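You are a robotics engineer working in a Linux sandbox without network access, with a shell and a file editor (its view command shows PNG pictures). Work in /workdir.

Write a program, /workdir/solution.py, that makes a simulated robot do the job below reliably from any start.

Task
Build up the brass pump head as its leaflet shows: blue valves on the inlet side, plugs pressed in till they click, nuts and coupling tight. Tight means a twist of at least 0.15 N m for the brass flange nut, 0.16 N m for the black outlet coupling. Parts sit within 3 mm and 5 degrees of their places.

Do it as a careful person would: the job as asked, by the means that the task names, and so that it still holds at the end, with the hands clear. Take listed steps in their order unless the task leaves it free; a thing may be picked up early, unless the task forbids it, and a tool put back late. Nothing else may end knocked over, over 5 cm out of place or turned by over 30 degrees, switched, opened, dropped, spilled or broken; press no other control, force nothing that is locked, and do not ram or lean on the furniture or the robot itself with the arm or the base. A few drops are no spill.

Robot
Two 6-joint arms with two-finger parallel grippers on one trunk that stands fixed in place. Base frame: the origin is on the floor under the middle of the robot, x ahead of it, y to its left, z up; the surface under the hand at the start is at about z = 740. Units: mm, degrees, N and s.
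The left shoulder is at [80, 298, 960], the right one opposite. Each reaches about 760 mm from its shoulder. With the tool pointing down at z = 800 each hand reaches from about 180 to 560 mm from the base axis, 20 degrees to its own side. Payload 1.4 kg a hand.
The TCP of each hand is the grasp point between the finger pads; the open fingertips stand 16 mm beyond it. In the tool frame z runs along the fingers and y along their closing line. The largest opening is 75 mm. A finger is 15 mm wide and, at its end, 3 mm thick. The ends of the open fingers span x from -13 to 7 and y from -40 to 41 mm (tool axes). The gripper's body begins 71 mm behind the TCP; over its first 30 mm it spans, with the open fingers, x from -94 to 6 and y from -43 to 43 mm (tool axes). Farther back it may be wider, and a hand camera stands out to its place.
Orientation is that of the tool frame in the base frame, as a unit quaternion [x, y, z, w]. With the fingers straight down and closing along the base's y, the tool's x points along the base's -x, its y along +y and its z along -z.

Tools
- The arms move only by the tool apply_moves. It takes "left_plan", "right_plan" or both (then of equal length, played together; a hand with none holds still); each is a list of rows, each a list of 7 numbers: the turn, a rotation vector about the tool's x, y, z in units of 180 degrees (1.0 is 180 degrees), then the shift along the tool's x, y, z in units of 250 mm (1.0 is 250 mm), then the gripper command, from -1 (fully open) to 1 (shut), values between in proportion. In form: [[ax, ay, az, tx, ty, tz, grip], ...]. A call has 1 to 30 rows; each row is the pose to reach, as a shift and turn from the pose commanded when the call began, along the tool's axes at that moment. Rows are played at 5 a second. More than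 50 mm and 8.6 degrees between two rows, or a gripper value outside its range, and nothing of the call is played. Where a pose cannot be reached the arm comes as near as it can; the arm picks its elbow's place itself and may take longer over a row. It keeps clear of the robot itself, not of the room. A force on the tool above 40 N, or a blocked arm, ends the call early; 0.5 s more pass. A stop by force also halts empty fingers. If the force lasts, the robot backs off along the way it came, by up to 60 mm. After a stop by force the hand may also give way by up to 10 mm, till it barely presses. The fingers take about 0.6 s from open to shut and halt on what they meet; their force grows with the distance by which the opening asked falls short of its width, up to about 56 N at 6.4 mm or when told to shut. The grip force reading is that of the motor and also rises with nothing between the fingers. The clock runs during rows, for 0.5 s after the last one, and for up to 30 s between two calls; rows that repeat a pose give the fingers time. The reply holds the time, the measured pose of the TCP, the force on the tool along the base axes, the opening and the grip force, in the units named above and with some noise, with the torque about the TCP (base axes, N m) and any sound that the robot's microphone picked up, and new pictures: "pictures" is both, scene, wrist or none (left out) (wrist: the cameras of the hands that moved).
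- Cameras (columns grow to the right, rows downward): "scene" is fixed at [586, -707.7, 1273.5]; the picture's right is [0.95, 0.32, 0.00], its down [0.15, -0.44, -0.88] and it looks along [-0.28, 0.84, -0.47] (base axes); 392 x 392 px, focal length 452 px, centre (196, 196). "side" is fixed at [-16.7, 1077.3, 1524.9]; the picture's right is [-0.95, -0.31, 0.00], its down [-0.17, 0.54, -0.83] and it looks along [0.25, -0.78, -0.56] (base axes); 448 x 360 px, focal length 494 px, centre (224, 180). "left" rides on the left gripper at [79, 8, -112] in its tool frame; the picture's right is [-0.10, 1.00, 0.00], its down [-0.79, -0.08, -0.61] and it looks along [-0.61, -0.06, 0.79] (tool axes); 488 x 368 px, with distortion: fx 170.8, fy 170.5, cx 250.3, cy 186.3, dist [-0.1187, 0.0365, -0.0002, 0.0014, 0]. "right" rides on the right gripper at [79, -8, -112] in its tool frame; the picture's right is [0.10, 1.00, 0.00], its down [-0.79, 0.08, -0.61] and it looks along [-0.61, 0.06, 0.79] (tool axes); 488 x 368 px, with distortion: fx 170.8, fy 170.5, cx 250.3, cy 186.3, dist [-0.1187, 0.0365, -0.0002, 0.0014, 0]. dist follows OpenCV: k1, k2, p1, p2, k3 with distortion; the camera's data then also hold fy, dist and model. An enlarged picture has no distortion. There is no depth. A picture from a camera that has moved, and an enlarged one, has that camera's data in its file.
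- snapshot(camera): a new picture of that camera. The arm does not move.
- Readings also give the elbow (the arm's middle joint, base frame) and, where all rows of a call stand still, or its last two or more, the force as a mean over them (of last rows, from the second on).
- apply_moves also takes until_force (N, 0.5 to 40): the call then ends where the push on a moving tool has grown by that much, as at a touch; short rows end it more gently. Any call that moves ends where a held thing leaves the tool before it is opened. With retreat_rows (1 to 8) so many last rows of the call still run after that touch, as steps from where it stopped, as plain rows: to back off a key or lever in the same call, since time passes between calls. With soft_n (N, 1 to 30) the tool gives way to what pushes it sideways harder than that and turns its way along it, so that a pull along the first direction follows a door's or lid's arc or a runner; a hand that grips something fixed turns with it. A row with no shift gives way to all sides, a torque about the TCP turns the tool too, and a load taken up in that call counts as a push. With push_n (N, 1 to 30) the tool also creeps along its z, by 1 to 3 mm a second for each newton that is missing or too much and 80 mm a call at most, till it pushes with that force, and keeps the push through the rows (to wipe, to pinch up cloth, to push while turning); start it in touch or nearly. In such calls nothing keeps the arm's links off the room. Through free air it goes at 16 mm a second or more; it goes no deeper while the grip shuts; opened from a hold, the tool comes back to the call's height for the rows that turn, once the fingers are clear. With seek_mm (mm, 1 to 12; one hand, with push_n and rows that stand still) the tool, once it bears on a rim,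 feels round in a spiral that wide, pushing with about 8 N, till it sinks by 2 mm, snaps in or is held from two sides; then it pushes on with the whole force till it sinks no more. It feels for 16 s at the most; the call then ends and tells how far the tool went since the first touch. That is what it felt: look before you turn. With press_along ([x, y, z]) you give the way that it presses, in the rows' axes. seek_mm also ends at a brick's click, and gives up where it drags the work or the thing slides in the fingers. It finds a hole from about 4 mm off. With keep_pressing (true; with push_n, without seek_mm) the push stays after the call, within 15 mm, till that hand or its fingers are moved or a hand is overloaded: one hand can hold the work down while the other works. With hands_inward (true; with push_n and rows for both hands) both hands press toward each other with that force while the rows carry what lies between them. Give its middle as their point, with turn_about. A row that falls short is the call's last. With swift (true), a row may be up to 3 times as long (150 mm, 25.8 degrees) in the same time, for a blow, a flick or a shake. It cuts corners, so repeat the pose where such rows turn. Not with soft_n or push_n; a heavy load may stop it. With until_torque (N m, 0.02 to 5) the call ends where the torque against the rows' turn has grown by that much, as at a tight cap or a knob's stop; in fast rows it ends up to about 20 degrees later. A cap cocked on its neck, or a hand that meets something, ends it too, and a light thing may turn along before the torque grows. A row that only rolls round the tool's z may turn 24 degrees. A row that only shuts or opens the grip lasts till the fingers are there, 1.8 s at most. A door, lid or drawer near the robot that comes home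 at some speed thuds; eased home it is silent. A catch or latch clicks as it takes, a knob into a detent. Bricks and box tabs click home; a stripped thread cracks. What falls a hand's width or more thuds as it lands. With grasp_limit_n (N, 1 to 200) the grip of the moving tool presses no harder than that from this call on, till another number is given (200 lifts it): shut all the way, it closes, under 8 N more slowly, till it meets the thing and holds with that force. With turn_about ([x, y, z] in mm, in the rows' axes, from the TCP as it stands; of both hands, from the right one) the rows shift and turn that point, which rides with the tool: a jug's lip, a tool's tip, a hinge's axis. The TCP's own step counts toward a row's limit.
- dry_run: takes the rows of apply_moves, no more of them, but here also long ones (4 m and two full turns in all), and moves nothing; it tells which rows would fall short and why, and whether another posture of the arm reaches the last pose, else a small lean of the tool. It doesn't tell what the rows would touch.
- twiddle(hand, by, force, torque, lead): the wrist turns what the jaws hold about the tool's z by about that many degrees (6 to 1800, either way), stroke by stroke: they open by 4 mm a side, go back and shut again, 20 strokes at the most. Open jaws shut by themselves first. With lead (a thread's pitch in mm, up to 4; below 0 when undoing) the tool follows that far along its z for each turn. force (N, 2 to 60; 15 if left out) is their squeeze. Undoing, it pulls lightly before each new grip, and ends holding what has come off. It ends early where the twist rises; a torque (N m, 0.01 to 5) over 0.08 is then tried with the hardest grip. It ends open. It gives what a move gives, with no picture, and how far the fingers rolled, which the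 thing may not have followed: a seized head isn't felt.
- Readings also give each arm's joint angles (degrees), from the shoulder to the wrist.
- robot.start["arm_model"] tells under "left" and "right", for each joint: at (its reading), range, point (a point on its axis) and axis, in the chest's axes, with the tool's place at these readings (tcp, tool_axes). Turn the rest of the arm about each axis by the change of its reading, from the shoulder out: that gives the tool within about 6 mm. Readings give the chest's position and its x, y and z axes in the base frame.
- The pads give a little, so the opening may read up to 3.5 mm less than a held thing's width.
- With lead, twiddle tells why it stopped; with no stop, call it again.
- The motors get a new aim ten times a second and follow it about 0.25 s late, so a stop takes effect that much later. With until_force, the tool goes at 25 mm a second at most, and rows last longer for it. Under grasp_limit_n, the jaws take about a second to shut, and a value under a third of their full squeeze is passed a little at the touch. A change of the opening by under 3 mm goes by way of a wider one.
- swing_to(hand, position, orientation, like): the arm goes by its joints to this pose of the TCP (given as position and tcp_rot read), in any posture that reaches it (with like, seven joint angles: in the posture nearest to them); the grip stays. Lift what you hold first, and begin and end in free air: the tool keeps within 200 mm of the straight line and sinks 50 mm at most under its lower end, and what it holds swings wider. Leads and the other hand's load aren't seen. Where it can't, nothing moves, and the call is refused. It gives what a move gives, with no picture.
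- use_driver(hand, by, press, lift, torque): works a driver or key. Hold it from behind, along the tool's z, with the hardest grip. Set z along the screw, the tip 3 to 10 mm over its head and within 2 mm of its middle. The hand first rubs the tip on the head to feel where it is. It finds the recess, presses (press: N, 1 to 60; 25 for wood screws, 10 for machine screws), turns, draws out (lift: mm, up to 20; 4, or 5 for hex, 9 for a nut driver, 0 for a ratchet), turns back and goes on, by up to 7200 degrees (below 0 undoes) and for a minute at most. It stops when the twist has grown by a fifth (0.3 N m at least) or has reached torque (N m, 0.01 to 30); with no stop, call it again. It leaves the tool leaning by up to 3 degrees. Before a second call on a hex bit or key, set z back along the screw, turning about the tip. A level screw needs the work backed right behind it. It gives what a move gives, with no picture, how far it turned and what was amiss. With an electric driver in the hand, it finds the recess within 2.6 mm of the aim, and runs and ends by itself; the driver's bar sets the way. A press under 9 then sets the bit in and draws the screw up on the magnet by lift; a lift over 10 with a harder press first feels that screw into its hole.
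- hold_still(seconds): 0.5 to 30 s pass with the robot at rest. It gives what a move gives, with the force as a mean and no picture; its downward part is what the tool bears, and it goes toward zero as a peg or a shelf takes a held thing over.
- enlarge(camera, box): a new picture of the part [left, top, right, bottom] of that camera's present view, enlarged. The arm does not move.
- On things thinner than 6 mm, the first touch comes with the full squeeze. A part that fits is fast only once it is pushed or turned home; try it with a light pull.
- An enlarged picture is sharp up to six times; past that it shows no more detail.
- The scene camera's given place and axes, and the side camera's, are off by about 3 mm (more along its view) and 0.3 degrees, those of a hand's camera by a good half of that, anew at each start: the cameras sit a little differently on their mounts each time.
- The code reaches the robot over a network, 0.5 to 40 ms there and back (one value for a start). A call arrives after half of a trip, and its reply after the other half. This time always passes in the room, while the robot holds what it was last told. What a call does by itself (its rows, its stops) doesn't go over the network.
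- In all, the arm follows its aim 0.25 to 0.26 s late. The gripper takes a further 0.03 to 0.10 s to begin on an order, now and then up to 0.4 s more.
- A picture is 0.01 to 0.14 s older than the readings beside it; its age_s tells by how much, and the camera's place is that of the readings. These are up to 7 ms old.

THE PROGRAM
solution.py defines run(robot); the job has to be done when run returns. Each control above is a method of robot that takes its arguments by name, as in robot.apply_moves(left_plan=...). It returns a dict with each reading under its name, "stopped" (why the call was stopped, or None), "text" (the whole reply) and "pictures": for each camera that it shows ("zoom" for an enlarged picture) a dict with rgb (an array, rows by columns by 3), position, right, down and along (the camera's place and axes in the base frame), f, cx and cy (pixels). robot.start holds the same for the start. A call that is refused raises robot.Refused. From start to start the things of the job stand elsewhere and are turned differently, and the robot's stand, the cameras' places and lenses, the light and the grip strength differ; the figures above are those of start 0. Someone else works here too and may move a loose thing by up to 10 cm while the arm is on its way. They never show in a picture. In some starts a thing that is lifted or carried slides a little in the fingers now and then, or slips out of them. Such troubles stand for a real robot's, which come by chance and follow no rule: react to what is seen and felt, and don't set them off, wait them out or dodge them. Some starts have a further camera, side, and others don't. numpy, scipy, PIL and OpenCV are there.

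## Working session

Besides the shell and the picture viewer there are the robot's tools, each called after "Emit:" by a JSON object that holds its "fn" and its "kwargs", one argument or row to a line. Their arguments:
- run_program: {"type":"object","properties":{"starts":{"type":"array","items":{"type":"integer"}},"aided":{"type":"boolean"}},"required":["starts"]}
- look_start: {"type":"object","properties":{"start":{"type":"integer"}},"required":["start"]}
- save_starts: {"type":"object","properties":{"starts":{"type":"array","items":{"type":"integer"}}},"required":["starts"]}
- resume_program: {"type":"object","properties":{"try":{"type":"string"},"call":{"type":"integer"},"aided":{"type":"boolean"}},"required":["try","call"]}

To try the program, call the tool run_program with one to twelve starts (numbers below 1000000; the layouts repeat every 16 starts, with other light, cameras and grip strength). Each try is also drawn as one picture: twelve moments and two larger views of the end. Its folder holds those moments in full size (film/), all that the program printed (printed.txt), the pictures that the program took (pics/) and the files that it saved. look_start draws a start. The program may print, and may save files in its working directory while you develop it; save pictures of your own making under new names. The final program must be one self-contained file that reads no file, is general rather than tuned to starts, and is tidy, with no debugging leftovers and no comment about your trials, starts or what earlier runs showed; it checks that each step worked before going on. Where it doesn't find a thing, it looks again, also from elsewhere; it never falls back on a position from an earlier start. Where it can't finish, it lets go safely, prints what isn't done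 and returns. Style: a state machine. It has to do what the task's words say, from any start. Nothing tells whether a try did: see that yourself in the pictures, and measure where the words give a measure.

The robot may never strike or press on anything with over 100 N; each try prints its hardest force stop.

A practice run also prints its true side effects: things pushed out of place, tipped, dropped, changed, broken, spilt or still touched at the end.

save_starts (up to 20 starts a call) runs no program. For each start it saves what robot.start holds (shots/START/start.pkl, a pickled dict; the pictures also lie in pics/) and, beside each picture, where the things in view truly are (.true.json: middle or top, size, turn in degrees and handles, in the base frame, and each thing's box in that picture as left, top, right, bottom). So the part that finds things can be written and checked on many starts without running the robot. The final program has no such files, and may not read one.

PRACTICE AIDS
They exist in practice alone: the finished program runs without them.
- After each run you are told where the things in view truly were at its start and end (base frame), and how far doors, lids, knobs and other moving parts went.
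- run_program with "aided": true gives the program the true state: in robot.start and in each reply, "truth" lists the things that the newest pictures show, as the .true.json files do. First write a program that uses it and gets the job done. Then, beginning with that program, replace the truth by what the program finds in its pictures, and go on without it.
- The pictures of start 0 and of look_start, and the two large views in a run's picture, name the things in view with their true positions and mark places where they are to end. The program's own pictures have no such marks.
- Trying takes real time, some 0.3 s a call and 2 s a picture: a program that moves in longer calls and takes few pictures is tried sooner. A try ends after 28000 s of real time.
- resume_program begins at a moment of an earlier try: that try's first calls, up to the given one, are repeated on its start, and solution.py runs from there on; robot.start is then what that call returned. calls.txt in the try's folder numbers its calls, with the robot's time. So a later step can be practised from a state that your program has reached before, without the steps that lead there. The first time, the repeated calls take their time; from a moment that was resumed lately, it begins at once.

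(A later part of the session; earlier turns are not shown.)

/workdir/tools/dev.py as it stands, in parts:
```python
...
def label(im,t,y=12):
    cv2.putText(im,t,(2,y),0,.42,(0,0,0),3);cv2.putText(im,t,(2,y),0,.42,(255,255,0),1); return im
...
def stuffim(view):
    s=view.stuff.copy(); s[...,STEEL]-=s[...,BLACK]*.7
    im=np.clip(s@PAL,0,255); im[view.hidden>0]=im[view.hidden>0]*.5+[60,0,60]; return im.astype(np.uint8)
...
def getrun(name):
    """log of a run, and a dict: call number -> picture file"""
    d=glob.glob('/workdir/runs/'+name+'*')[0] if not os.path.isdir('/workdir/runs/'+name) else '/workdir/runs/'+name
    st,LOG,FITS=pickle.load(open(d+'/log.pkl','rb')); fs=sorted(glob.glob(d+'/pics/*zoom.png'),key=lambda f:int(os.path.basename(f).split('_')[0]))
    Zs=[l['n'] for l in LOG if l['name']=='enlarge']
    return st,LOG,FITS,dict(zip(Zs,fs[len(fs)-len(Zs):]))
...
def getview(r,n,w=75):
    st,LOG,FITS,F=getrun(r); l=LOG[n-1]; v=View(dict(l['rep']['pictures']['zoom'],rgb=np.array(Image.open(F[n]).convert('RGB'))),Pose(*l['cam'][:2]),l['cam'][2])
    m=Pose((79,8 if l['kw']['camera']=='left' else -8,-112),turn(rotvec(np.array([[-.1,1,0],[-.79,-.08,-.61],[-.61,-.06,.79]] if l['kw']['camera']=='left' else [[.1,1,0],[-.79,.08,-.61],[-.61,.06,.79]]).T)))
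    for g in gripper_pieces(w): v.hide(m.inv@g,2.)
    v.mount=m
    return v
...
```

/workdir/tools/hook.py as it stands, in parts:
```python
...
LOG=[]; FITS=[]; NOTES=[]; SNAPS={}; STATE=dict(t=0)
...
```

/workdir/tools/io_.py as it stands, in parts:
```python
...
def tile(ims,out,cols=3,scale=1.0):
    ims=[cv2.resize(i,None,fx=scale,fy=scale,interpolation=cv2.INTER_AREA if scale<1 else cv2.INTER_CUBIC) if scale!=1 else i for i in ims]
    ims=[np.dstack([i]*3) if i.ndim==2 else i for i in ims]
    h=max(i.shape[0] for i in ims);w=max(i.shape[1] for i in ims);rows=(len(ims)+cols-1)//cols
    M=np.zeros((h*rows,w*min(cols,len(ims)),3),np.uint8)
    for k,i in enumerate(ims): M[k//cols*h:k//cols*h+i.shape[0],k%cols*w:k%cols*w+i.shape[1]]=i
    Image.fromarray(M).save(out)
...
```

View /workdir/view/d7.png

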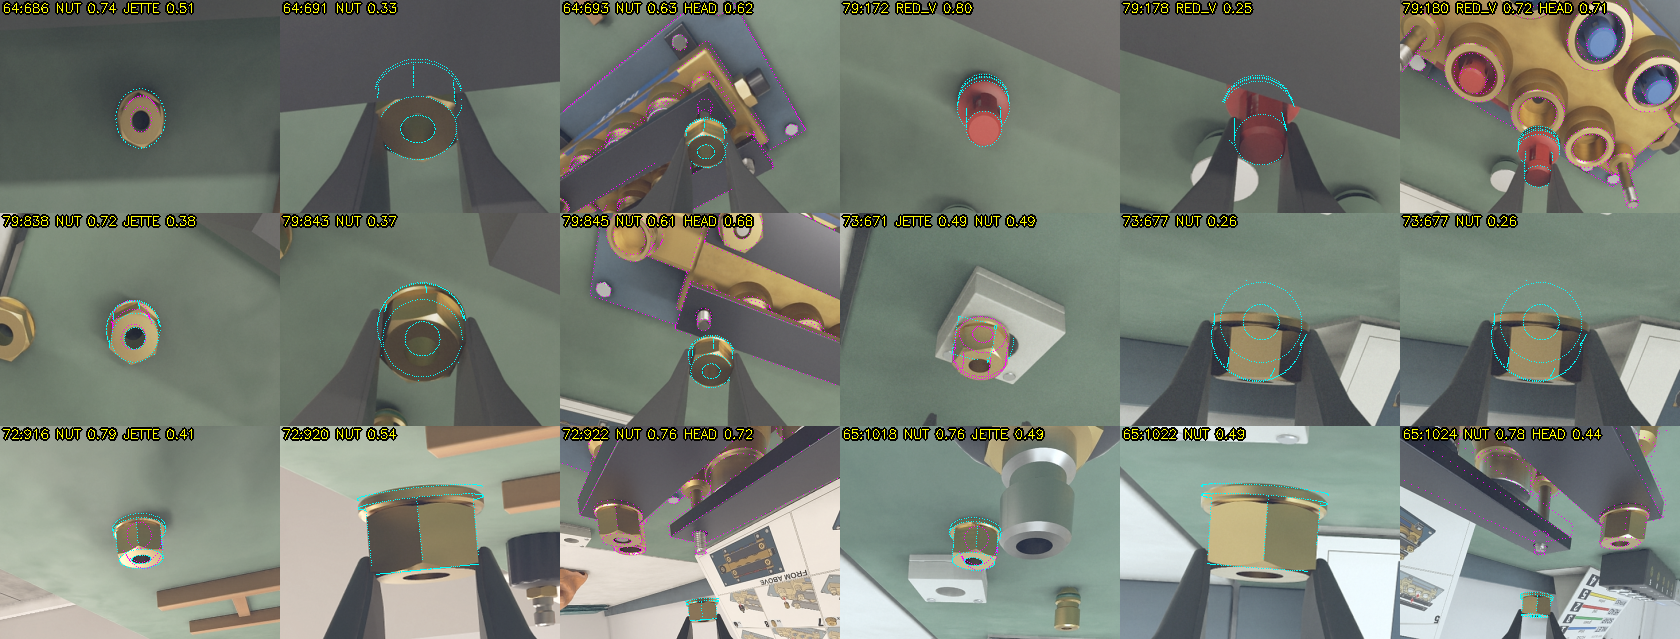

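```bash
cd /workdir && f(){ sed -n "/$2/,\$p" runs/019_start$1/notes.txt | grep -vE "trim|TIGHTEN|wrench|held [0-9]|slid|plan |identify|APPR|GRASP|CARRY|RECOVER|ENGAGE|MISHAP the .* arm" | sed 's/apply_moves stopped//; s/the commanded pose.*//; s/ [0-9]*s\]//' | awk '/start/{printf "%s ",$0; next}{print}' | cut -c1-150 | sed -n "$3p"; echo; }; f 74 "CHOOSE nut (-27.0, 76" 1,26; f 79 "CHOOSE nut (-27.0, 76" 1,20; f 65 "CHOOSE nut (-27.0, -76" 4,22; grep -h "strokes" runs/019_*/notes.txt | awk '{print $5,int($6-$7+.5)}' | sort | uniq -c
```

```text
[633 CHOOSE nut (-27.0, 76.0)
[638   down [-0.18 1.02 1.21]
[639   width 17.80
[645 MISHAP the head doesn't show behind the nut
[646 SET_DOWN
[646   spot [389.3 -80.99 761.74] 2.27 lean 40.52 tilt 0.39
[649   set [-1.61 -2.33 -0.06]
[651 SEARCH
[655 CHOOSE nut (-27.0, 76.0)
[662   down [0.51 -0.13 1.4]
[663   width 17.80
[671   peck 0 [-0.29 -0.69 -2.48] [0.25 -0.23] -0.00 -2.48
[676   peck 1 [-0.31 0.19 -2.49] [0.47 -0.41] -0.00 -2.49
[682   peck 2 [0.88 -0.39 -2.67] [0.35 -0.21] -0.00 -2.67
[689   peck 3 [0.34 -1.07 -4.15] [0.35 -0.31] -0.00 -4.15
[693   sight 0.60 734 [0.44 0.69 0.02]
[693   seated 0.72 167 [-0.25 -0.31 9.2]
[693   strokes left [10. 71.31 -108.69] 3.91
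[696   sight 0.59 378 [-0.25 -0.33 0.53]
[696   seated 0.74 181 [0.21 -0.11 8.48]
[698   start [-1. -2.5 -0.1] 18.40 [700   stroke 1 False 135.88 [-1.2 1. -0.] 18.40 [0.03 0.01 0.06]
[704   start [0.2 -2.2 0.8] 18.40 [706   stroke 2 False 179.94 [-0.8 0.9 -0.] 18.40 [0.16 0.1 0.12]
[710   start [0.1 -1. 0.6] 24.40 [712   stroke 3 False 179.93 [-1.1 0.3 0.1] 18.40 [0.09 0.05 0.08]
[716   start [1.8 -1.2 0.6] 20.40 [718   stroke 4 False 180.33 [-1.3 -0.2 -0.1] 18.20 [0.1 -0.12 0.1]
[722   start [0.3 -2.5 0.4] 18.40 [724   stroke 5 False 180.73 [-0.9 0.7 -0.5] 18.40 [0.05 -0.05 0.12]
[727   seated 0.73 184 [-0.14 0.06 5.76]

[667 CHOOSE nut (-27.0, 76.0)
[672   down [0.64 -0.45 1.39]
[673   width 17.90
[677   sight 0.59 419 [-0.29 -0.59 0.15]
[684   peck 0 [0.17 0.68 -5.51] [0.24 0.52] -0.00 -5.51
[687   sight 0.59 369 [-0.79 0.07 -0.02]
[687   seated 0.74 168 [-0.15 0.09 8.12]
[687   strokes right [0. 119.3 -60.7] 3.73
[690   sight 0.58 266 [0.69 0.99 -1.95]
[690   seated 0.70 194 [0.62 0.47 7.59]
[692   start [0.4 1.4 -0.7] 18.30 [694   stroke 1 False 163.29 [-1.1 -1.8 -2.3] 17.90 [0.12 -0.14 0.09]
[698   start [1.4 -0.4 -1.] 18.70 [700   stroke 2 False 180.63 [-2.4 0.5 -1.7] 18.30 [0.02 -0.01 0.14]
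[703   start [0.8 0.3 -0.2] 18.30 [705   stroke 3 False 179.17 [-1.9 -0.4 -0.8] 18.30 [0. 0.03 0.1]
[709   start [1.3 -0.2 -1.2] 18.30 [711   stroke 4 False 179.32 [-2.6 0.7 -2.1] 18.30 [0.14 -0.2 0.09]
[715   start [0.7 0.5 -1.3] 19.50 [717   stroke 5 False 179.77 [-2.3 0.2 -2.1] 18.30 [0.15 -0.18 0.16]
[721   seated 0.71 181 [0.18 0.35 4.51]
[722   start [-0.2 1.3 -0.6] 18.70 [724   stroke 6 False 180.42 [-0.7 -1.3 -1.5] 18.30 [0.08 -0.12 0.13]
[728   start [0.7 -0.3 -1.2] 18.70 [730   stroke 7 True 178.51 [-1.5 -0.1 -2.] 18.30 [-0.01 -0.03 0.31]
[746   start [0.7 -0. -0.7] 23.00 [747    >>  in row 9 (right hand): the torque grew by the amount asked; 
[748   stroke 8 True 42.76 [1.2 1.6 -0.9] 17.90 [0.02 -0.1 0.01]

[464   sight 0.72 926 [-1.27 -1.09 -1.65]
[471   peck 0 [-0.21 -0.32 -5.48] [0.05 0.64] -0.00 -5.48
[475   seated 0.76 176 [-0.13 0.22 6.71]
[475   strokes right [20. 91.45 -28.55] 4.89
[478   sight 0.69 551 [-1.31 0.43 0.13]
[478   seated 0.79 166 [-0.62 -0.12 7.67]
[480   start [1.3 0. -2.2] 19.00 [482   stroke 1 False 117.58 [2.9 0.1 -2.6] 18.20 [0.02 0.13 0.09]
[486   start [1.2 1.5 0.9] 18.20 [488   stroke 2 False 120.36 [4.2 -0.4 0.4] 18.20 [0.04 0.09 0.07]
[492   start [0.8 1.8 0.7] 19.50 [494   stroke 3 False 120.51 [4.1 -0.2 0.4] 18.10 [0.05 0.07 0.06]
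[498   start [1.2 1.5 2.5] 18.20 [500   stroke 4 False 120.26 [4.4 -0.6 1.9] 18.10 [0.1 0. 0.07]
[504   start [1. 1.8 0.9] 18.30 [506   stroke 5 False 120.33 [4.1 -0.4 0.5] 18.20 [0.02 0.1 0.08]
[510   seated 0.80 185 [-0.55 -0.12 5.58]
[511   start [1.6 1.7 1.5] 18.10 [513   stroke 6 False 120.06 [4.6 -0.9 1.1] 18.10 [-0.04 0.09 0.06]
[517   start [0.8 1.5 2.3] 18.20 [519   stroke 7 False 120.35 [3.9 -0.3 1.9] 18.10 [0.07 0.07 0.05]
[523   start [0.8 1.8 2.2] 19.30 [525   stroke 8 False 120.24 [3.8 -0.2 1.7] 18.20 [0.08 0.08 0.07]
[529   start [1.2 1.7 1.1] 18.30 [531   stroke 9 False 120.40 [3.8 -0.4 0.5] 18.10 [0.04 0.09 0.05]
[535   start [1.1 2. 2.] 18.20 [537   stroke 10 False 120.07 [4.3 -0.8 1.5] 18.10 [0.01 0.09 0.09]
[541   seated 0.80 183 [-0.62 -0.11 3.55]
[542   start [0.4 2.6 0.7] 18.20 [544   stroke 11 False 120.50 [4.3 -0.7 0.2] 18.10 [0.08 0.16 0.03]

     18 [0. 180
     22 [10. 180
      4 [20. 120
      5 [20. 180
      1 [40. 120
      3 [40. 60
```

```bash
cd /workdir && grep -m1 "parts \[" runs/019_start*/notes.txt | cut -c10-100; sed -n '/CHOOSE red valve (27.0, 0/,$p' runs/019_start71/notes.txt | grep -vE "trim|held|slid" | cut -c1-130 | head -48
```

```text
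start64/notes.txt:[62 66s]   parts [3, 3, 6, 2, 4, 1, 1] [405.12 31.17 740.]
start65/notes.txt:[70 68s]   parts [3, 3, 6, 2, 4, 1, 1] [505.19 31.89 740.]
start66/notes.txt:[61 66s]   parts [3, 3, 7, 2, 4, 1, 1] [404.33 -16.52 740.]
start67/notes.txt:[60 66s]   parts [3, 3, 6, 2, 4, 1, 1] [405.73 -69.33 740.]
start71/notes.txt:[67 72s]   parts [3, 2, 6, 1, 0, 0, 0] [551.79 -70.94 740.]
start72/notes.txt:[62 59s]   parts [3, 3, 6, 2, 4, 1, 1] [550.92 99.83 740.]
start73/notes.txt:[64 67s]   parts [3, 3, 6, 2, 4, 1, 1] [404.15 25.69 740.]
start74/notes.txt:[65 63s]   parts [3, 3, 6, 2, 4, 1, 1] [507.01 39.56 740.]
start76/notes.txt:[65 64s]   parts [3, 3, 6, 2, 4, 1, 1] [400.75 81.48 740.]
start77/notes.txt:[61 68s]   parts [3, 3, 6, 2, 4, 1, 1] [403.94 -120.65 740.]
start78/notes.txt:[66 65s]   parts [3, 3, 7, 2, 4, 1, 1] [406.19 30.62 740.]
start79/notes.txt:[62 69s]   parts [3, 3, 6, 2, 4, 1, 1] [403.83 -116.58 740.]
[180 233s] CHOOSE red valve (27.0, 0.0)
[180 233s]   plan left 49.33 [-17. 71. 47. 18. -4. -8.] lean 40
[180 233s] APPROACH
[186 245s]   identify red valve 0.75 [686.6 109.4 750.4] tilt 102 heading -11
[186 245s]   plan left 49.57 [-17. 74. 42. 20. -4. -8.] lean 40
[186 245s] GRASP
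[188 250s]   down [-2.31 1.76 -3.08]
[190 251s]   width 20.60
[192 253s] SET_DOWN
[192 253s]   spot [392.44 243.86 756.98] 44.65 lean 52.17 tilt 90.00
[195 260s]   set [-3.23 3.41 -2.3]
[197 263s] SEARCH
[201 267s]   identify cover 0.49 [268.7 194.9 743.9] tilt 2 heading 180
[202 267s]   identify red valve 0.80 [392.2 258. 750.8] tilt 101 heading 61
[203 267s]   identify red valve 0.52 [431.1 328.8 748.2] tilt 70 heading 97
[205 267s]   identify plug 0.55 [390.2 353.8 753.] tilt 99 heading -180
[206 267s]   identify blue valve 0.49 [469.5 353.5 754.3] tilt 85 heading -81
[207 267s] CHOOSE red valve (27.0, 0.0)
[207 267s]   plan left 20.00 [14. 57. 86. 59. 26. -45.] lean 36
[207 267s] APPROACH
[212 281s]   identify red valve 0.77 [391.6 257.2 750.7] tilt 101 heading 61
[212 281s]   plan left 17.61 [14. 57. 87. 59. 26. -45.] lean 36
[212 281s] GRASP
[213 286s]   down [1.63 1.49 4.]
[214 287s] MISHAP the fingers didn't close on the red valve
[214 287s] RECOVER
[215 289s] SEARCH
[219 292s]   identify cover 0.46 [268.6 198.1 743.3] tilt 2 heading 180
[220 292s]   identify red valve 0.81 [378.8 238.3 752.1] tilt 100 heading 119
[221 292s]   identify red valve 0.53 [430.3 328.2 747.4] tilt 69 heading 92
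[223 292s]   identify plug 0.50 [390.2 352.8 753.3] tilt 97 heading -179
[224 292s]   identify blue valve 0.49 [466.6 355. 753.5] tilt 84 heading -82
[225 292s] CHOOSE red valve (27.0, 0.0)
[225 292s]   plan left 10.73 [18. 31. 145. -7. 35. -107.] lean 36
[225 292s] APPROACH
[229 307s]   identify red valve 0.78 [380.2 236.8 751.4] tilt 101 heading 119
[229 307s]   plan left 10.43 [18. 31. 145. -7. 35. -107.] lean 36
[229 307s] GRASP
[230 311s]   down [1.01 1.87 -0.59]
[231 312s]   width 12.40
[233 314s] SET_DOWN
[233 314s]   spot [436.16 203.97 772.38] 5.87 lean 57.44 tilt 7.47
[236 324s]   set [-5.44 3.18 -2.9]
[238 327s] SEARCH
[242 330s]   identify coupling 0.46 [260.5 102.9 759.6] tilt 83 heading 180
[243 330s]   identify red valve 0.86 [433.4 199.7 754.6] tilt 0 heading 0
[245 330s]   identify red valve 0.51 [429.6 330.7 750.5] tilt 89 heading -85
[247 330s]   identify blue valve 0.48 [471.3 356. 752.1] tilt 89 heading -103
```

```bash
cd /workdir && head -22 runs/019_start71/notes.txt | cut -c1-140; cat > /tmp/b6.py <<'E'
from dev import *
r='019_start71'; st,LOG,FITS,F=getrun(r); ims=[]
ns=[n for n in F if n<67 and LOG[n-1]['kw']['camera']=='right']
for n in ns[:5]:
    v=getview(r,n); ims+=[label(cv2.resize(v.rgb.astype(np.uint8),(300,230)),str(n)),cv2.resize(stuffim(v),(300,230))]
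    rr,g,b=np.moveaxis(np.log(cv2.GaussianBlur(v.rgb,(0,0),1)+8),2,0); gr,w=g-(rr+b)/2,(rr-b)/2
    H,xe,ye=np.histogram2d(gr.ravel(),w.ravel(),bins=[np.arange(-.1,.3,.01),np.arange(-.3,.3,.01)]); i=np.unravel_index(H.argmax(),H.shape); print(n,xe[i[0]],ye[i[1]])
tile(ims,'view/d8.png',6)
E
./py /tmp/b6.py; grep -E "identify red" runs/019_start71/notes.txt | head -8 | cut -c1-120
```

```text
[0 0s] FIND_HEAD
[7 10s] SURVEY
[11 14s]   identify cover 0.64 [378.4 -77.5 752.1] tilt 16 heading 179
[37 33s]   identify red valve 0.50 [429.8 331.2 750.9] tilt 90 heading -87
[38 33s]   identify plug 0.53 [390.8 353. 753.4] tilt 94 heading -180
[67 72s]   parts [3, 2, 6, 1, 0, 0, 0] [551.79 -70.94 740.]
[67 72s] CHOOSE blue valve (-27.0, -43.0)
[67 72s]   plan right 5.49 [43. 49. 87. 15. -1. -6.] lean 30
[67 72s] APPROACH
[72 78s]   identify blue valve 0.83 [408. 70.6 754.8] tilt 0 heading 0
[73 78s] MISHAP the blue valve doesn't lie as it did
[73 78s] RECOVER
[74 84s] SEARCH
[76 86s]   sight 0.75 886 [0.28 -0.51 -1.12]
[78 86s]   identify cover 0.51 [427.5 -66.1 755.3] tilt 0 heading 180
[78 86s] CHOOSE blue valve (-27.0, -43.0)
[78 86s]   plan right 5.45 [47. 48. 88. 15. 1. -2.] lean 30
[78 86s] APPROACH
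[84 91s]   identify blue valve 0.82 [408.5 67.2 754.7] tilt 0 heading 0
[84 91s]   plan right 5.10 [47. 47. 89. 14. 1. -3.] lean 30
[84 91s] GRASP
[85 96s]   down [-0.63 -0.12 1.24]
43 0.1099999999999999 0.11000000000000038
44 0.0999999999999999 0.12000000000000038
45 0.0999999999999999 0.12000000000000038
46 0.08999999999999989 0.12000000000000038
47 0.0999999999999999 0.11000000000000038
[37 33s]   identify red valve 0.50 [429.8 331.2 750.9] tilt 90 heading -87
[148 184s]   identify red valve 0.79 [636.8 126.9 754.3] tilt 0 heading 0
[155 193s]   identify red valve 0.81 [681.6 111.9 754.7] tilt 103 heading -11
[162 205s]   identify red valve 0.84 [336.7 156. 754.6] tilt 0 heading 0
[186 245s]   identify red valve 0.75 [686.6 109.4 750.4] tilt 102 heading -11
[202 267s]   identify red valve 0.80 [392.2 258. 750.8] tilt 101 heading 61
[203 267s]   identify red valve 0.52 [431.1 328.8 748.2] tilt 70 heading 97
[212 281s]   identify red valve 0.77 [391.6 257.2 750.7] tilt 101 heading 61
```

View /workdir/view/d8.png

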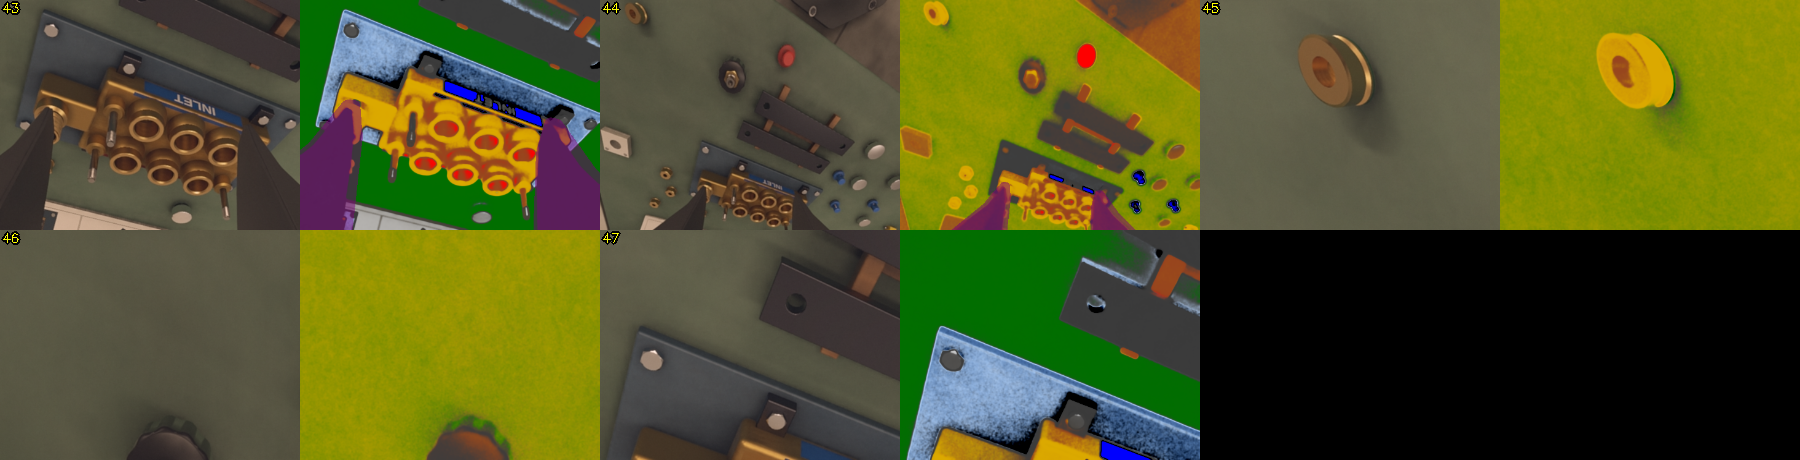

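```bash
cd /workdir && ls && wc -l src/* && cat src/z_main.py
```

```text
exp
pics
py
runs
shots
solution.py
src
start0
tools
view
  116 src/a_geometry.py
  196 src/b_shapes.py
  228 src/c_vision.py
  290 src/d_arm.py
   42 src/e_room.py
  107 src/f_parts.py
  164 src/g_bench.py
  259 src/h_plan.py
   86 src/i_skills.py
  495 src/z_main.py
 1983 total
# ----------------------------------------------------------------------------------------------
# The job as a state machine: each state's method does its work and names the next state
# ----------------------------------------------------------------------------------------------

PECKS = np.r_[np.zeros((2, 3)), 1.6 * ring(4), 2.8 * ring(6, 0.3)]    # where a part is tried round its hole
WRIST_FRICTION = 0.34    # N m that are added to a twist, to be sure of it
MOST_TRIES = 10          # for one part


class State(Enum):
    FIND_HEAD = auto()
    SURVEY = auto()
    SEARCH = auto()
    CHOOSE = auto()
    APPROACH = auto()
    DRAG = auto()
    GRASP = auto()
    SET_DOWN = auto()
    CARRY = auto()
    ALIGN = auto()
    INSERT = auto()
    RELEASE = auto()
    CHECK = auto()
    PUSH = auto()
    ENGAGE = auto()
    SCREW = auto()
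    REGRIP = auto()
    TIGHTEN = auto()
    RECOVER = auto()
    FINISH = auto()


@dataclass
class Step:
    """One place on the head, and how the work on it has gone so far."""
    kind: Kind
    place: tuple
    pose: Pose = None    # of the part, once it has been offered to its place
    left_at: Pose = None    # of the tool, when it let go
    clicked: bool = False
    tight: bool = False
    tries: int = 0
    mishaps: int = 0
    surveys: int = 0
    pushes: int = 0
    strokes: int = 0
    turns: float = 0.0


class Job:
    def __init__(self, robot):
        self.robot = robot
        self.arms = [Arm(robot, "left"), Arm(robot, "right")]
        self.steps = [Step(kind, place) for kind in KINDS for place in kind.places]
        self.bench = self.plan = self.held = self.last_seen = None
        self.approaches = self.pecks = 0

    @property
    def step(self):
        return self.steps[0]

    @property
    def kind(self):
        return self.step.kind

    @property
    def seat(self):
        return self.bench.seat(self.kind, self.step.place)

    @property
    def rim(self):
        return self.seat.shifted((self.kind.rim - self.kind.seat) * Z)

    @property
    def span(self):
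        """From the middle of the part to the holes by which it goes on."""
        return STUD_Y * (self.kind is COVERS)

    @property
    def height(self):
        """Of the held part's base over the mat, at its higher end."""
        return (self.arm.tool @ self.held @ np.outer([-self.span, self.span], Y))[:, 2].max() - MAT_Z

    @property
    def gripping(self):
        return self.arm.opening == 0 and self.kind.width - 4.5 < self.arm.width < self.kind.widest + 2

    def use(self, arm):
        if arm is not self.arm:
            travel(self.bench, self.arm, self.arm.rest)
            arm.anchor()
        self.arm = arm

    def open_to(self, opening):
        if abs(self.arm.width - opening) > 3:
            self.arm.grip(opening)

    def go_to(self, tool):
        load = NO_LOAD if self.held is None else self.kind.load(self.held)
        travel(self.bench, self.arm, self.arm.calibration.joints(tool), load)

    def rise(self, height):
        self.arm.glide(self.arm.tool.shifted(height * Z))

    def shut(self, limit=200):
        self.arm.grip(0, limit)
        if not self.gripping:
            raise Mishap(f"the fingers didn't close on the {self.kind.name}")

    def let_go(self):
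        self.arm.grip(min(self.arm.width + 11, OPEN))
        self.held = None
        self.rise(35)

    def best_lookout(self, point):
        return min(self.arms, key=lambda arm: lookout(self.bench, arm, point)[0])

    def look_down(self, arm, point):
        self.use(arm)
        arm.opening = OPEN
        travel(self.bench, arm, lookout(self.bench, arm, point)[1])
        self.bench.sight(arm, arm.look(self.bench.head @ HEAD.corners))
        self.bench.scan(arm, point, 190)

    def seating_cost(self, arm, held):
        if abs(held.up[1]) > 0.37:
            return math.inf
        return best_seating(self.bench, arm, self.kind, held, self.step.place)[1]

    def plans(self, parts):
        """Ways to go on with one of these parts: to seat it, to set it down better, or to draw it out."""
        bench, spurned = self.bench, self.bench.failed_grips
        for part in (part for part in parts if part.upright):
            yield plan_pick(bench, self.arms, part, self.seating_cost, spurned)
        for part in parts:
            yield plan_pick(bench, self.arms, part, lambda arm, held: best_set_down(bench, arm, self.kind, held)[1], spurned)
        for part in parts * (self.kind is COVERS):
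            yield plan_drag(bench, self.arms, part)

    def watch_part(self, also=np.zeros((0, 3))):
        """Looks how the part sits in the fingers; gives the rest of a picture that also shows these points."""
        arm, shape = self.arm, self.kind.shape
        view = arm.look(np.r_[also, arm.tool @ self.held @ (shape.corners + 14 * unit(shape.corners - shape.middle))])
        prior = arm.mount.inv @ self.held
        fit = fit_edges(view, shape, prior, prior, spread_about(self.held, PAD, 0.6, [0.5, 0.7, 0.5]))
        note("  held", fit.support, twdeg(prior.twist_to(fit.pose)).round(1))
        if fit.support < 0.7:
            slid = max((fit_shape(view, shape, arm.mount.inv @ held, doubt) for held, doubt in slides(self.kind, self.held)),
                       key=lambda fit: fit.support)
            note("    slid", slid.support, twdeg(prior.twist_to(slid.pose)).round(1))
            fit = slid if slid.support > fit.support + 0.06 else fit
        if fit.support > 0.4:
            self.held = arm.mount @ fit.pose
        view.hide(arm.mount.inv @ self.held @ shape.corners, 1.5)
        return view

    def watch_work(self):
        """Looks at the held part and at the head behind it, and tells whether the head was made out."""
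        return self.bench.sight(self.arm, self.watch_part(ball(self.rim.p, 60)))

    def see_in_place(self):
        """Looks for the part on its place and notes how it stands; tells whether it is there."""
        kind, step = self.kind, self.step
        view = self.arm.look(np.r_[ball(self.seat @ kind.shape.middle, 55), self.seat @ (1.1 * kind.shape.corners)])
        if view is None:
            return False
        view.screens = [(kind.shape, self.seat)]
        if not self.bench.sight(self.arm, view):
            return False
        view.screens = [(self.bench.built, self.bench.head)]
        guesses = [view.pose.inv @ Pose(self.seat.p + rise * Z) @ spin(Z, self.seat.yaw if kind is COVERS else step.pose.yaw)
                   for rise in np.arange(0, kind.rim - kind.seat + 1, 2)]
        fit = max((fit_edges(view, kind.shape, guess, guess, spread([0.3, 0.3, 2], [0.3, 0.3, 15 if kind is NUTS else 0.3]))
                   for guess in guesses), key=lambda fit: fit.support)
        note("  seated", fit.support, fit.count, (self.seat.inv @ view.pose @ fit.pose).p)
        if fit.support > 0.45:
            step.pose = Pose([*self.seat.p[:2], (view.pose @ fit.pose).p[2]], step.pose.R)
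        return fit.support > 0.45

    def find_head(self):
        """Finds the pump head in any camera, if need be after turning the arms, and parks them."""
        for azimuth in (1, 0.3, -0.3, 1):
            cameras = sorted(self.robot.start["pictures"], key=lambda name: name in ("left", "right"))
            head = next(filter(None, (find_head(self.robot, camera) for camera in cameras)), None)
            for arm in self.arms:
                arm.follow([arm.rest * [1 if head else azimuth, 1, 1, 1, 1, 1]])
                arm.anchor()
            if head:
                self.bench = Bench(head)
                return State.SURVEY
        print("The pump head wasn't found.")
        return State.FINISH

    def survey(self):
        """Looks over the whole mat, each time from other points."""
        points = np.array([(x, side * y, 0) for side in (-1, 1) for x, y in ((-140, 90), (130, 90), (130, 265), (-140, 265))])
        points = self.bench.head @ (points + 50 * bool(self.step.surveys) * ring(1, 2.4 * self.step.surveys))
        self.step.surveys += 1
        for arm, point in sorted(((self.best_lookout(point), point) for point in points), key=lambda pair: pair[0] is not self.arm):
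            self.look_down(arm, point)
        return State.CHOOSE

    def search(self):
        """Looks round where the part was last."""
        point = np.r_[self.last_seen[:2], MAT_Z]
        self.look_down(self.arm if math.isfinite(lookout(self.bench, self.arm, point)[0]) else self.best_lookout(point), point)
        return State.CHOOSE

    def choose(self):
        """Picks the part for the next place."""
        if not self.steps or self.step.tries >= MOST_TRIES:
            return State.FINISH
        self.step.tries += 1
        self.approaches = self.pecks = 0
        parts = sorted((part for part in self.bench.parts if part.kind is self.kind), key=lambda part: -part.score)
        parts = sorted(parts[:sum(step.kind is self.kind for step in self.steps)], key=lambda p: norm(p.middle - self.seat.p))
        self.plan = next(filter(None, self.plans(parts)), None)
        if self.plan:
            return State.APPROACH
        print(f"No {self.kind.name} can be taken." if parts else f"No loose {self.kind.name} was seen.")
        return State.SURVEY if self.step.surveys < 3 else State.FINISH

    def approach(self):
        """Goes over the part, looks at it again and plans anew."""
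        plan, part, bench = self.plan, self.plan.part, self.bench
        self.last_seen = part.middle
        if self.kind is COVERS:
            self.look_down(plan.arm, part.middle)
        else:
            self.use(plan.arm)
            self.open_to(plan.opening)
            for out in (0, 25, 50, 75):
                hover = plan.hover.shifted(out * (X + 0.5 * Z))
                eye = hover @ self.arm.mount.p
                if np.isinf(STAND.cast(eye, unit(part.pose @ part.kind.shape.corners - 10 * X - eye))[0]).all():
                    break
            self.go_to(hover)
            bench.scan(self.arm, part.middle, 100)
        bench.parts = [other for other in bench.parts if other is not part]
        alike = [kind for kind in KINDS if kind.stuffs == self.kind.stuffs]
        part = bench.inspect(self.arm, part.middle, part.heading, alike, expected=True)
        self.plan = next(filter(None, self.plans([part] if part and part.kind is self.kind else [])), None)
        if not self.plan:
            raise Mishap(f"the {self.kind.name} doesn't lie as it did")
        self.approaches += 1
        changed = self.plan.arm is not self.arm or norm(plan.tool.twist_to(self.plan.tool)[3:]) > 35 * DEG
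        if changed and self.approaches < 3:
            return State.APPROACH
        return State.GRASP if self.plan.track is None else State.DRAG

    def drag(self):
        """Leads a cover out into the open, with the corner of the shut fingers in its hole."""
        self.use(self.plan.arm)
        arm, plan = self.arm, self.plan
        self.open_to(0)
        self.go_to(plan.hover)
        arm.glide(plan.tool.shifted(6 * Z), 0.15, rest=1)
        trim(arm, Pose(HEEL), Pose(plan.tool @ HEEL), 0, 1.5)
        sink(arm, HEEL, 14)
        note("  hooked", arm.tool @ HEEL - plan.tool @ HEEL)
        peek(self.robot, plan.tool @ HEEL, 60)
        self.bench.parts.remove(plan.part)
        track = np.linspace(plan.track[:-1], plan.track[1:], 2, endpoint=False, axis=1).reshape(-1, 3)
        arm.play(bearing_along(arm, arm.tool.shifted(track - 2 * Z), HEEL, 6))
        note("  dragged", arm.tool @ HEEL - plan.tool @ HEEL, plan.track[-1], np.degrees(arm.lead), arm.force)
        peek(self.robot, self.last_seen + plan.track[-1] / 2, 160)
        arm.glide(arm.tool.shifted(HOVER * way_off(arm.tool)))
        self.last_seen = plan.part.middle + 0.7 * plan.track[-1]
        return State.SEARCH

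    def grasp(self):
        """Takes the part and lifts it."""
        self.use(self.plan.arm)
        arm, plan = self.arm, self.plan
        self.open_to(plan.opening)
        self.bench.failed_grips.append(plan.tool)
        off = arm.tool.twist_to(plan.hover)
        if norm(off[:3]) > 5 or norm(off[3:]) > 5 * DEG:
            self.go_to(plan.hover)
        arm.glide(plan.tool, 0.15, rest=1)
        note("  down", arm.tool.p - plan.tool.p)
        self.bench.parts.remove(plan.part)
        self.shut()
        note("  width", arm.width)
        self.bench.failed_grips.pop()
        held = arm.tool.inv @ plan.part.pose
        self.held = held.shifted(-Y * (held @ self.kind.shape.middle)[1])
        arm.weight = self.kind.weight
        arm.glide(plan.hover)
        self.watch_part()
        return State.CARRY if plan.part.upright else State.SET_DOWN

    def set_down(self):
        """Puts the part on a free spot of the mat, to take it anew."""
        arm = self.arm
        tool, cost = best_set_down(self.bench, arm, self.kind, self.held)
        if not math.isfinite(cost):
            raise Mishap(f"there is no room to put the {self.kind.name} down")
        note("  spot", tool.p, cost, "lean", 180 - tool.tilt / DEG, "tilt", (tool @ self.held).tilt / DEG)
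        self.go_to(tool.shifted(HOVER * Z))
        arm.glide(tool.shifted(4 * Z), 0.15)
        sink(arm, PAD.p, arm.tool.p[2] - tool.p[2] + 4)
        note("  set", arm.tool.p - tool.p)
        self.last_seen = arm.tool @ self.held @ self.kind.shape.middle
        self.let_go()
        return State.SEARCH

    def carry(self):
        """Brings the part over its place."""
        if not math.isfinite(self.seating_cost(self.arm, self.held)):
            return State.SET_DOWN
        tool = best_seating(self.bench, self.arm, self.kind, self.held, self.step.place)[0]
        self.go_to(tool.shifted((self.kind.rim - self.kind.seat + 30) * Z))
        self.watch_work()
        self.arm.heard = ""
        return State.ALIGN

    def align(self):
        """Lowers the part, upright, to just over the rim, and looks closely."""
        yaw = (self.arm.tool @ self.held).yaw
        self.step.pose = Pose(self.rim.p) @ spin(Z, yaw - wrap(yaw - self.seat.yaw, math.pi) * bool(self.span))
        self.arm.glide(self.step.pose.shifted((6 + self.span / 30) * Z) @ self.held.inv, 0.15, rest=1)
        if not self.watch_work():
            raise Mishap(f"the head doesn't show behind the {self.kind.name}")
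        return State.INSERT

    def insert(self):
        """Lets the part sink lightly; if it bears on the rim, it is lifted for another try."""
        arm, kind = self.arm, self.kind
        if trim(arm, self.held, self.rim.shifted(PECKS[self.pecks]), self.span, 0.8):
            sink(arm, self.held.p, self.height - kind.rim + 11)
        note("  peck", self.pecks, (arm.tool @ self.held).p - self.rim.p, np.degrees((arm.tool @ self.held).up[:2]),
             self.span * wrap((arm.tool @ self.held).yaw - self.rim.yaw, math.pi), self.height - kind.rim)
        centred = norm(((arm.tool @ self.held).p - self.rim.p)[:2]) < 6
        if centred and kind.entered + 3 < self.height < kind.rim - 3.3:
            arm.glide(arm.tool.shifted((kind.entered - 3 - self.height) * Z), 0.1, rest=1)
            note("  in", self.height - kind.entered)
        if centred and self.height < min(kind.entered + 4, kind.rim - 3.3):
            return State.RELEASE
        self.pecks += 1
        if self.pecks == len(PECKS):
            raise Mishap(f"the {kind.name} doesn't go in")
        self.rise(kind.rim + 16 - self.height)
        return State.ALIGN

    def release(self):
        """Lets go of the part in its place; a plug is pressed home first, a cover nudged till it has sunk."""
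        arm = self.arm
        if self.kind is PLUGS:
            press(arm, self.held.p, 19)
            self.step.clicked = arm.clicked
        if self.kind is COVERS:
            arm.grip(self.kind.width + 6)
            self.held, self.step.left_at = None, arm.tool
            sway = np.outer([13, -13, 13, 0], arm.tool.R[:, 1] * (X + Y))
            arm.follow(arm.calibration.joints(arm.tool.shifted(sway)), 0.15)
        self.let_go()
        return State.CHECK

    def check(self):
        """Looks whether the part is where it belongs."""
        kind, step = self.kind, self.step
        for shift in (15 * Z + 20 * Y, 15 * Z + 20 * X - 30 * Y, None):
            if self.see_in_place():
                break
            if shift is None:
                step.pose, self.last_seen = None, self.seat.p
                raise Mishap(f"the {kind.name} isn't in its place")
            self.arm.glide(self.arm.tool.shifted(shift), rest=1)
        proud = step.pose.p[2] - self.seat.p[2] > 1.8
        if kind.twist and (proud or not step.tight):
            return State.ENGAGE
        if proud or (kind is PLUGS and not step.clicked and not step.pushes):
            return State.PUSH
        self.bench.build_in(kind, self.steps.pop(0).place)
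        return State.CHOOSE

    def push(self):
        """Presses on a part that stands proud, with the shut fingers."""
        arm = self.arm
        self.step.pushes += 1
        if self.step.pushes > 6:
            return State.FINISH
        if self.step.left_at is not None and self.step.pushes % 3:
            self.open_to(self.kind.width + 13)
            self.go_to(self.step.left_at.shifted(30 * Z))
            arm.glide(self.step.left_at, 0.15, rest=1)
            return State.RELEASE
        arm.grip(0)
        arm.heard = ""
        arm.glide(arm.tool.shifted(self.step.pose.p + (self.kind.shape.height + 5) * Z - arm.tool @ (TIP * Z)), 0.15)
        sink(arm, TIP * Z, 8 + self.step.pose.p[2] - self.seat.p[2])
        press(arm, TIP * Z, 25 if self.kind is PLUGS else 7)
        self.step.clicked |= arm.clicked
        self.rise(35)
        arm.grip(OPEN / 2)
        return State.CHECK

    def engage(self):
        """Puts the open fingers round the part that is to be screwed on."""
        self.plan = plan_strokes(self.bench, self.arms, self.kind, self.step.place)
        if not self.plan:
            raise Mishap(f"there is no room to turn the {self.kind.name}")
        note("  strokes", self.plan.arm.side, np.degrees([self.plan.lean, self.plan.first, self.plan.last]), self.plan.cost)
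        self.use(self.plan.arm)
        self.open_to(self.kind.widest + 16)
        heading = self.plan.start(self.step.pose)
        self.go_to(self.plan.tool(self.step.pose, heading).shifted(30 * Z))
        self.see_in_place()
        self.arm.glide(self.plan.tool(self.step.pose, heading), 0.15, rest=1)
        return State.SCREW

    def screw(self):
        """Makes one stroke, with a grip that slips before the thread is harmed."""
        arm, step, strokes = self.arm, self.step, self.plan
        step.strokes += 1
        if step.strokes > 100 or step.turns > 16:
            return State.FINISH
        self.shut(30)
        start = strokes.heading(arm.tool)
        note("  start", (arm.tool.p - strokes.tool(step.pose, start).p).round(1), arm.width)
        resisted = stroke(arm, step.pose.p, start - strokes.last, self.kind.pitch)
        end = strokes.heading(arm.tool)
        note("  stroke", step.strokes, resisted, (start - end) / DEG, (arm.tool.p - strokes.tool(step.pose, end).p).round(1), arm.width, arm.torque)
        turns = (start - end) / (2 * math.pi)
        proud = max(step.pose.p[2] - self.seat.p[2] - turns * self.kind.pitch, 0)
        step.turns += turns
        step.pose = Pose(self.seat.p + proud * Z) @ spin(Z, end)
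        return State.TIGHTEN if resisted or not proud else State.REGRIP

    def regrip(self):
        """Opens and swings back for the next stroke, with a look at the part's height now and then."""
        arm, step, strokes = self.arm, self.step, self.plan
        arm.grip(self.kind.widest + 16)
        headings = np.linspace(strokes.heading(arm.tool), strokes.start(step.pose), 20)
        arm.follow(arm.calibration.joints(strokes.tool(step.pose, headings)), 0.95)
        if step.strokes % 5 == 0:
            self.see_in_place()
        return State.SCREW

    def tighten(self):
        """Draws the part tight; if it turns freely after all, the strokes go on."""
        self.shut()
        self.step.tight = wrench(self.arm, self.step.pose.p, self.kind.twist + WRIST_FRICTION)
        self.arm.play([self.arm.q + BALANCE])
        if not self.step.tight:
            return State.REGRIP
        self.let_go()
        return State.CHECK

    def recover(self):
        """Gets the hand clear after a mishap, and finds out how things stand."""
        if not self.steps or self.bench is None or self.step.mishaps >= MOST_TRIES:
            return State.FINISH
        self.step.mishaps += 1
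        if self.held is not None and self.gripping:
            self.step.pose = None
            self.rise(30)
            return State.SET_DOWN
        if self.held is not None:
            self.held, self.last_seen = None, self.arm.tool.p
        if self.arm.opening == 0 and self.arm.width > 3:
            self.let_go()
        else:
            self.rise(30)
        if self.step.pose is not None:
            self.arm.grip(OPEN / 2)
            return State.CHECK
        return State.SURVEY if self.last_seen is None else State.SEARCH

    def finish(self):
        """Lets go of whatever is held where it rests, parks the arm and reports."""
        for kind in KINDS:
            missing = sum(step.kind is kind for step in self.steps)
            if missing:
                print(f"Not done: {missing} x {kind.name}")
        if not self.steps:
            print("The pump head is built up.")
        if self.held is not None:
            sink(self.arm, PAD.p, self.height)
        if self.bench is not None:
            self.let_go()
            travel(self.bench, self.arm, self.arm.rest)
        return None


def run(robot):
    job, state = Job(robot), State.FIND_HEAD
    while state is not None:
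        try:
            state = getattr(job, state.name.lower())()
        except (Mishap, robot.Refused) as trouble:
            print(f"{state.name}: {trouble}")
            state = None if state is State.FINISH else State.RECOVER
```

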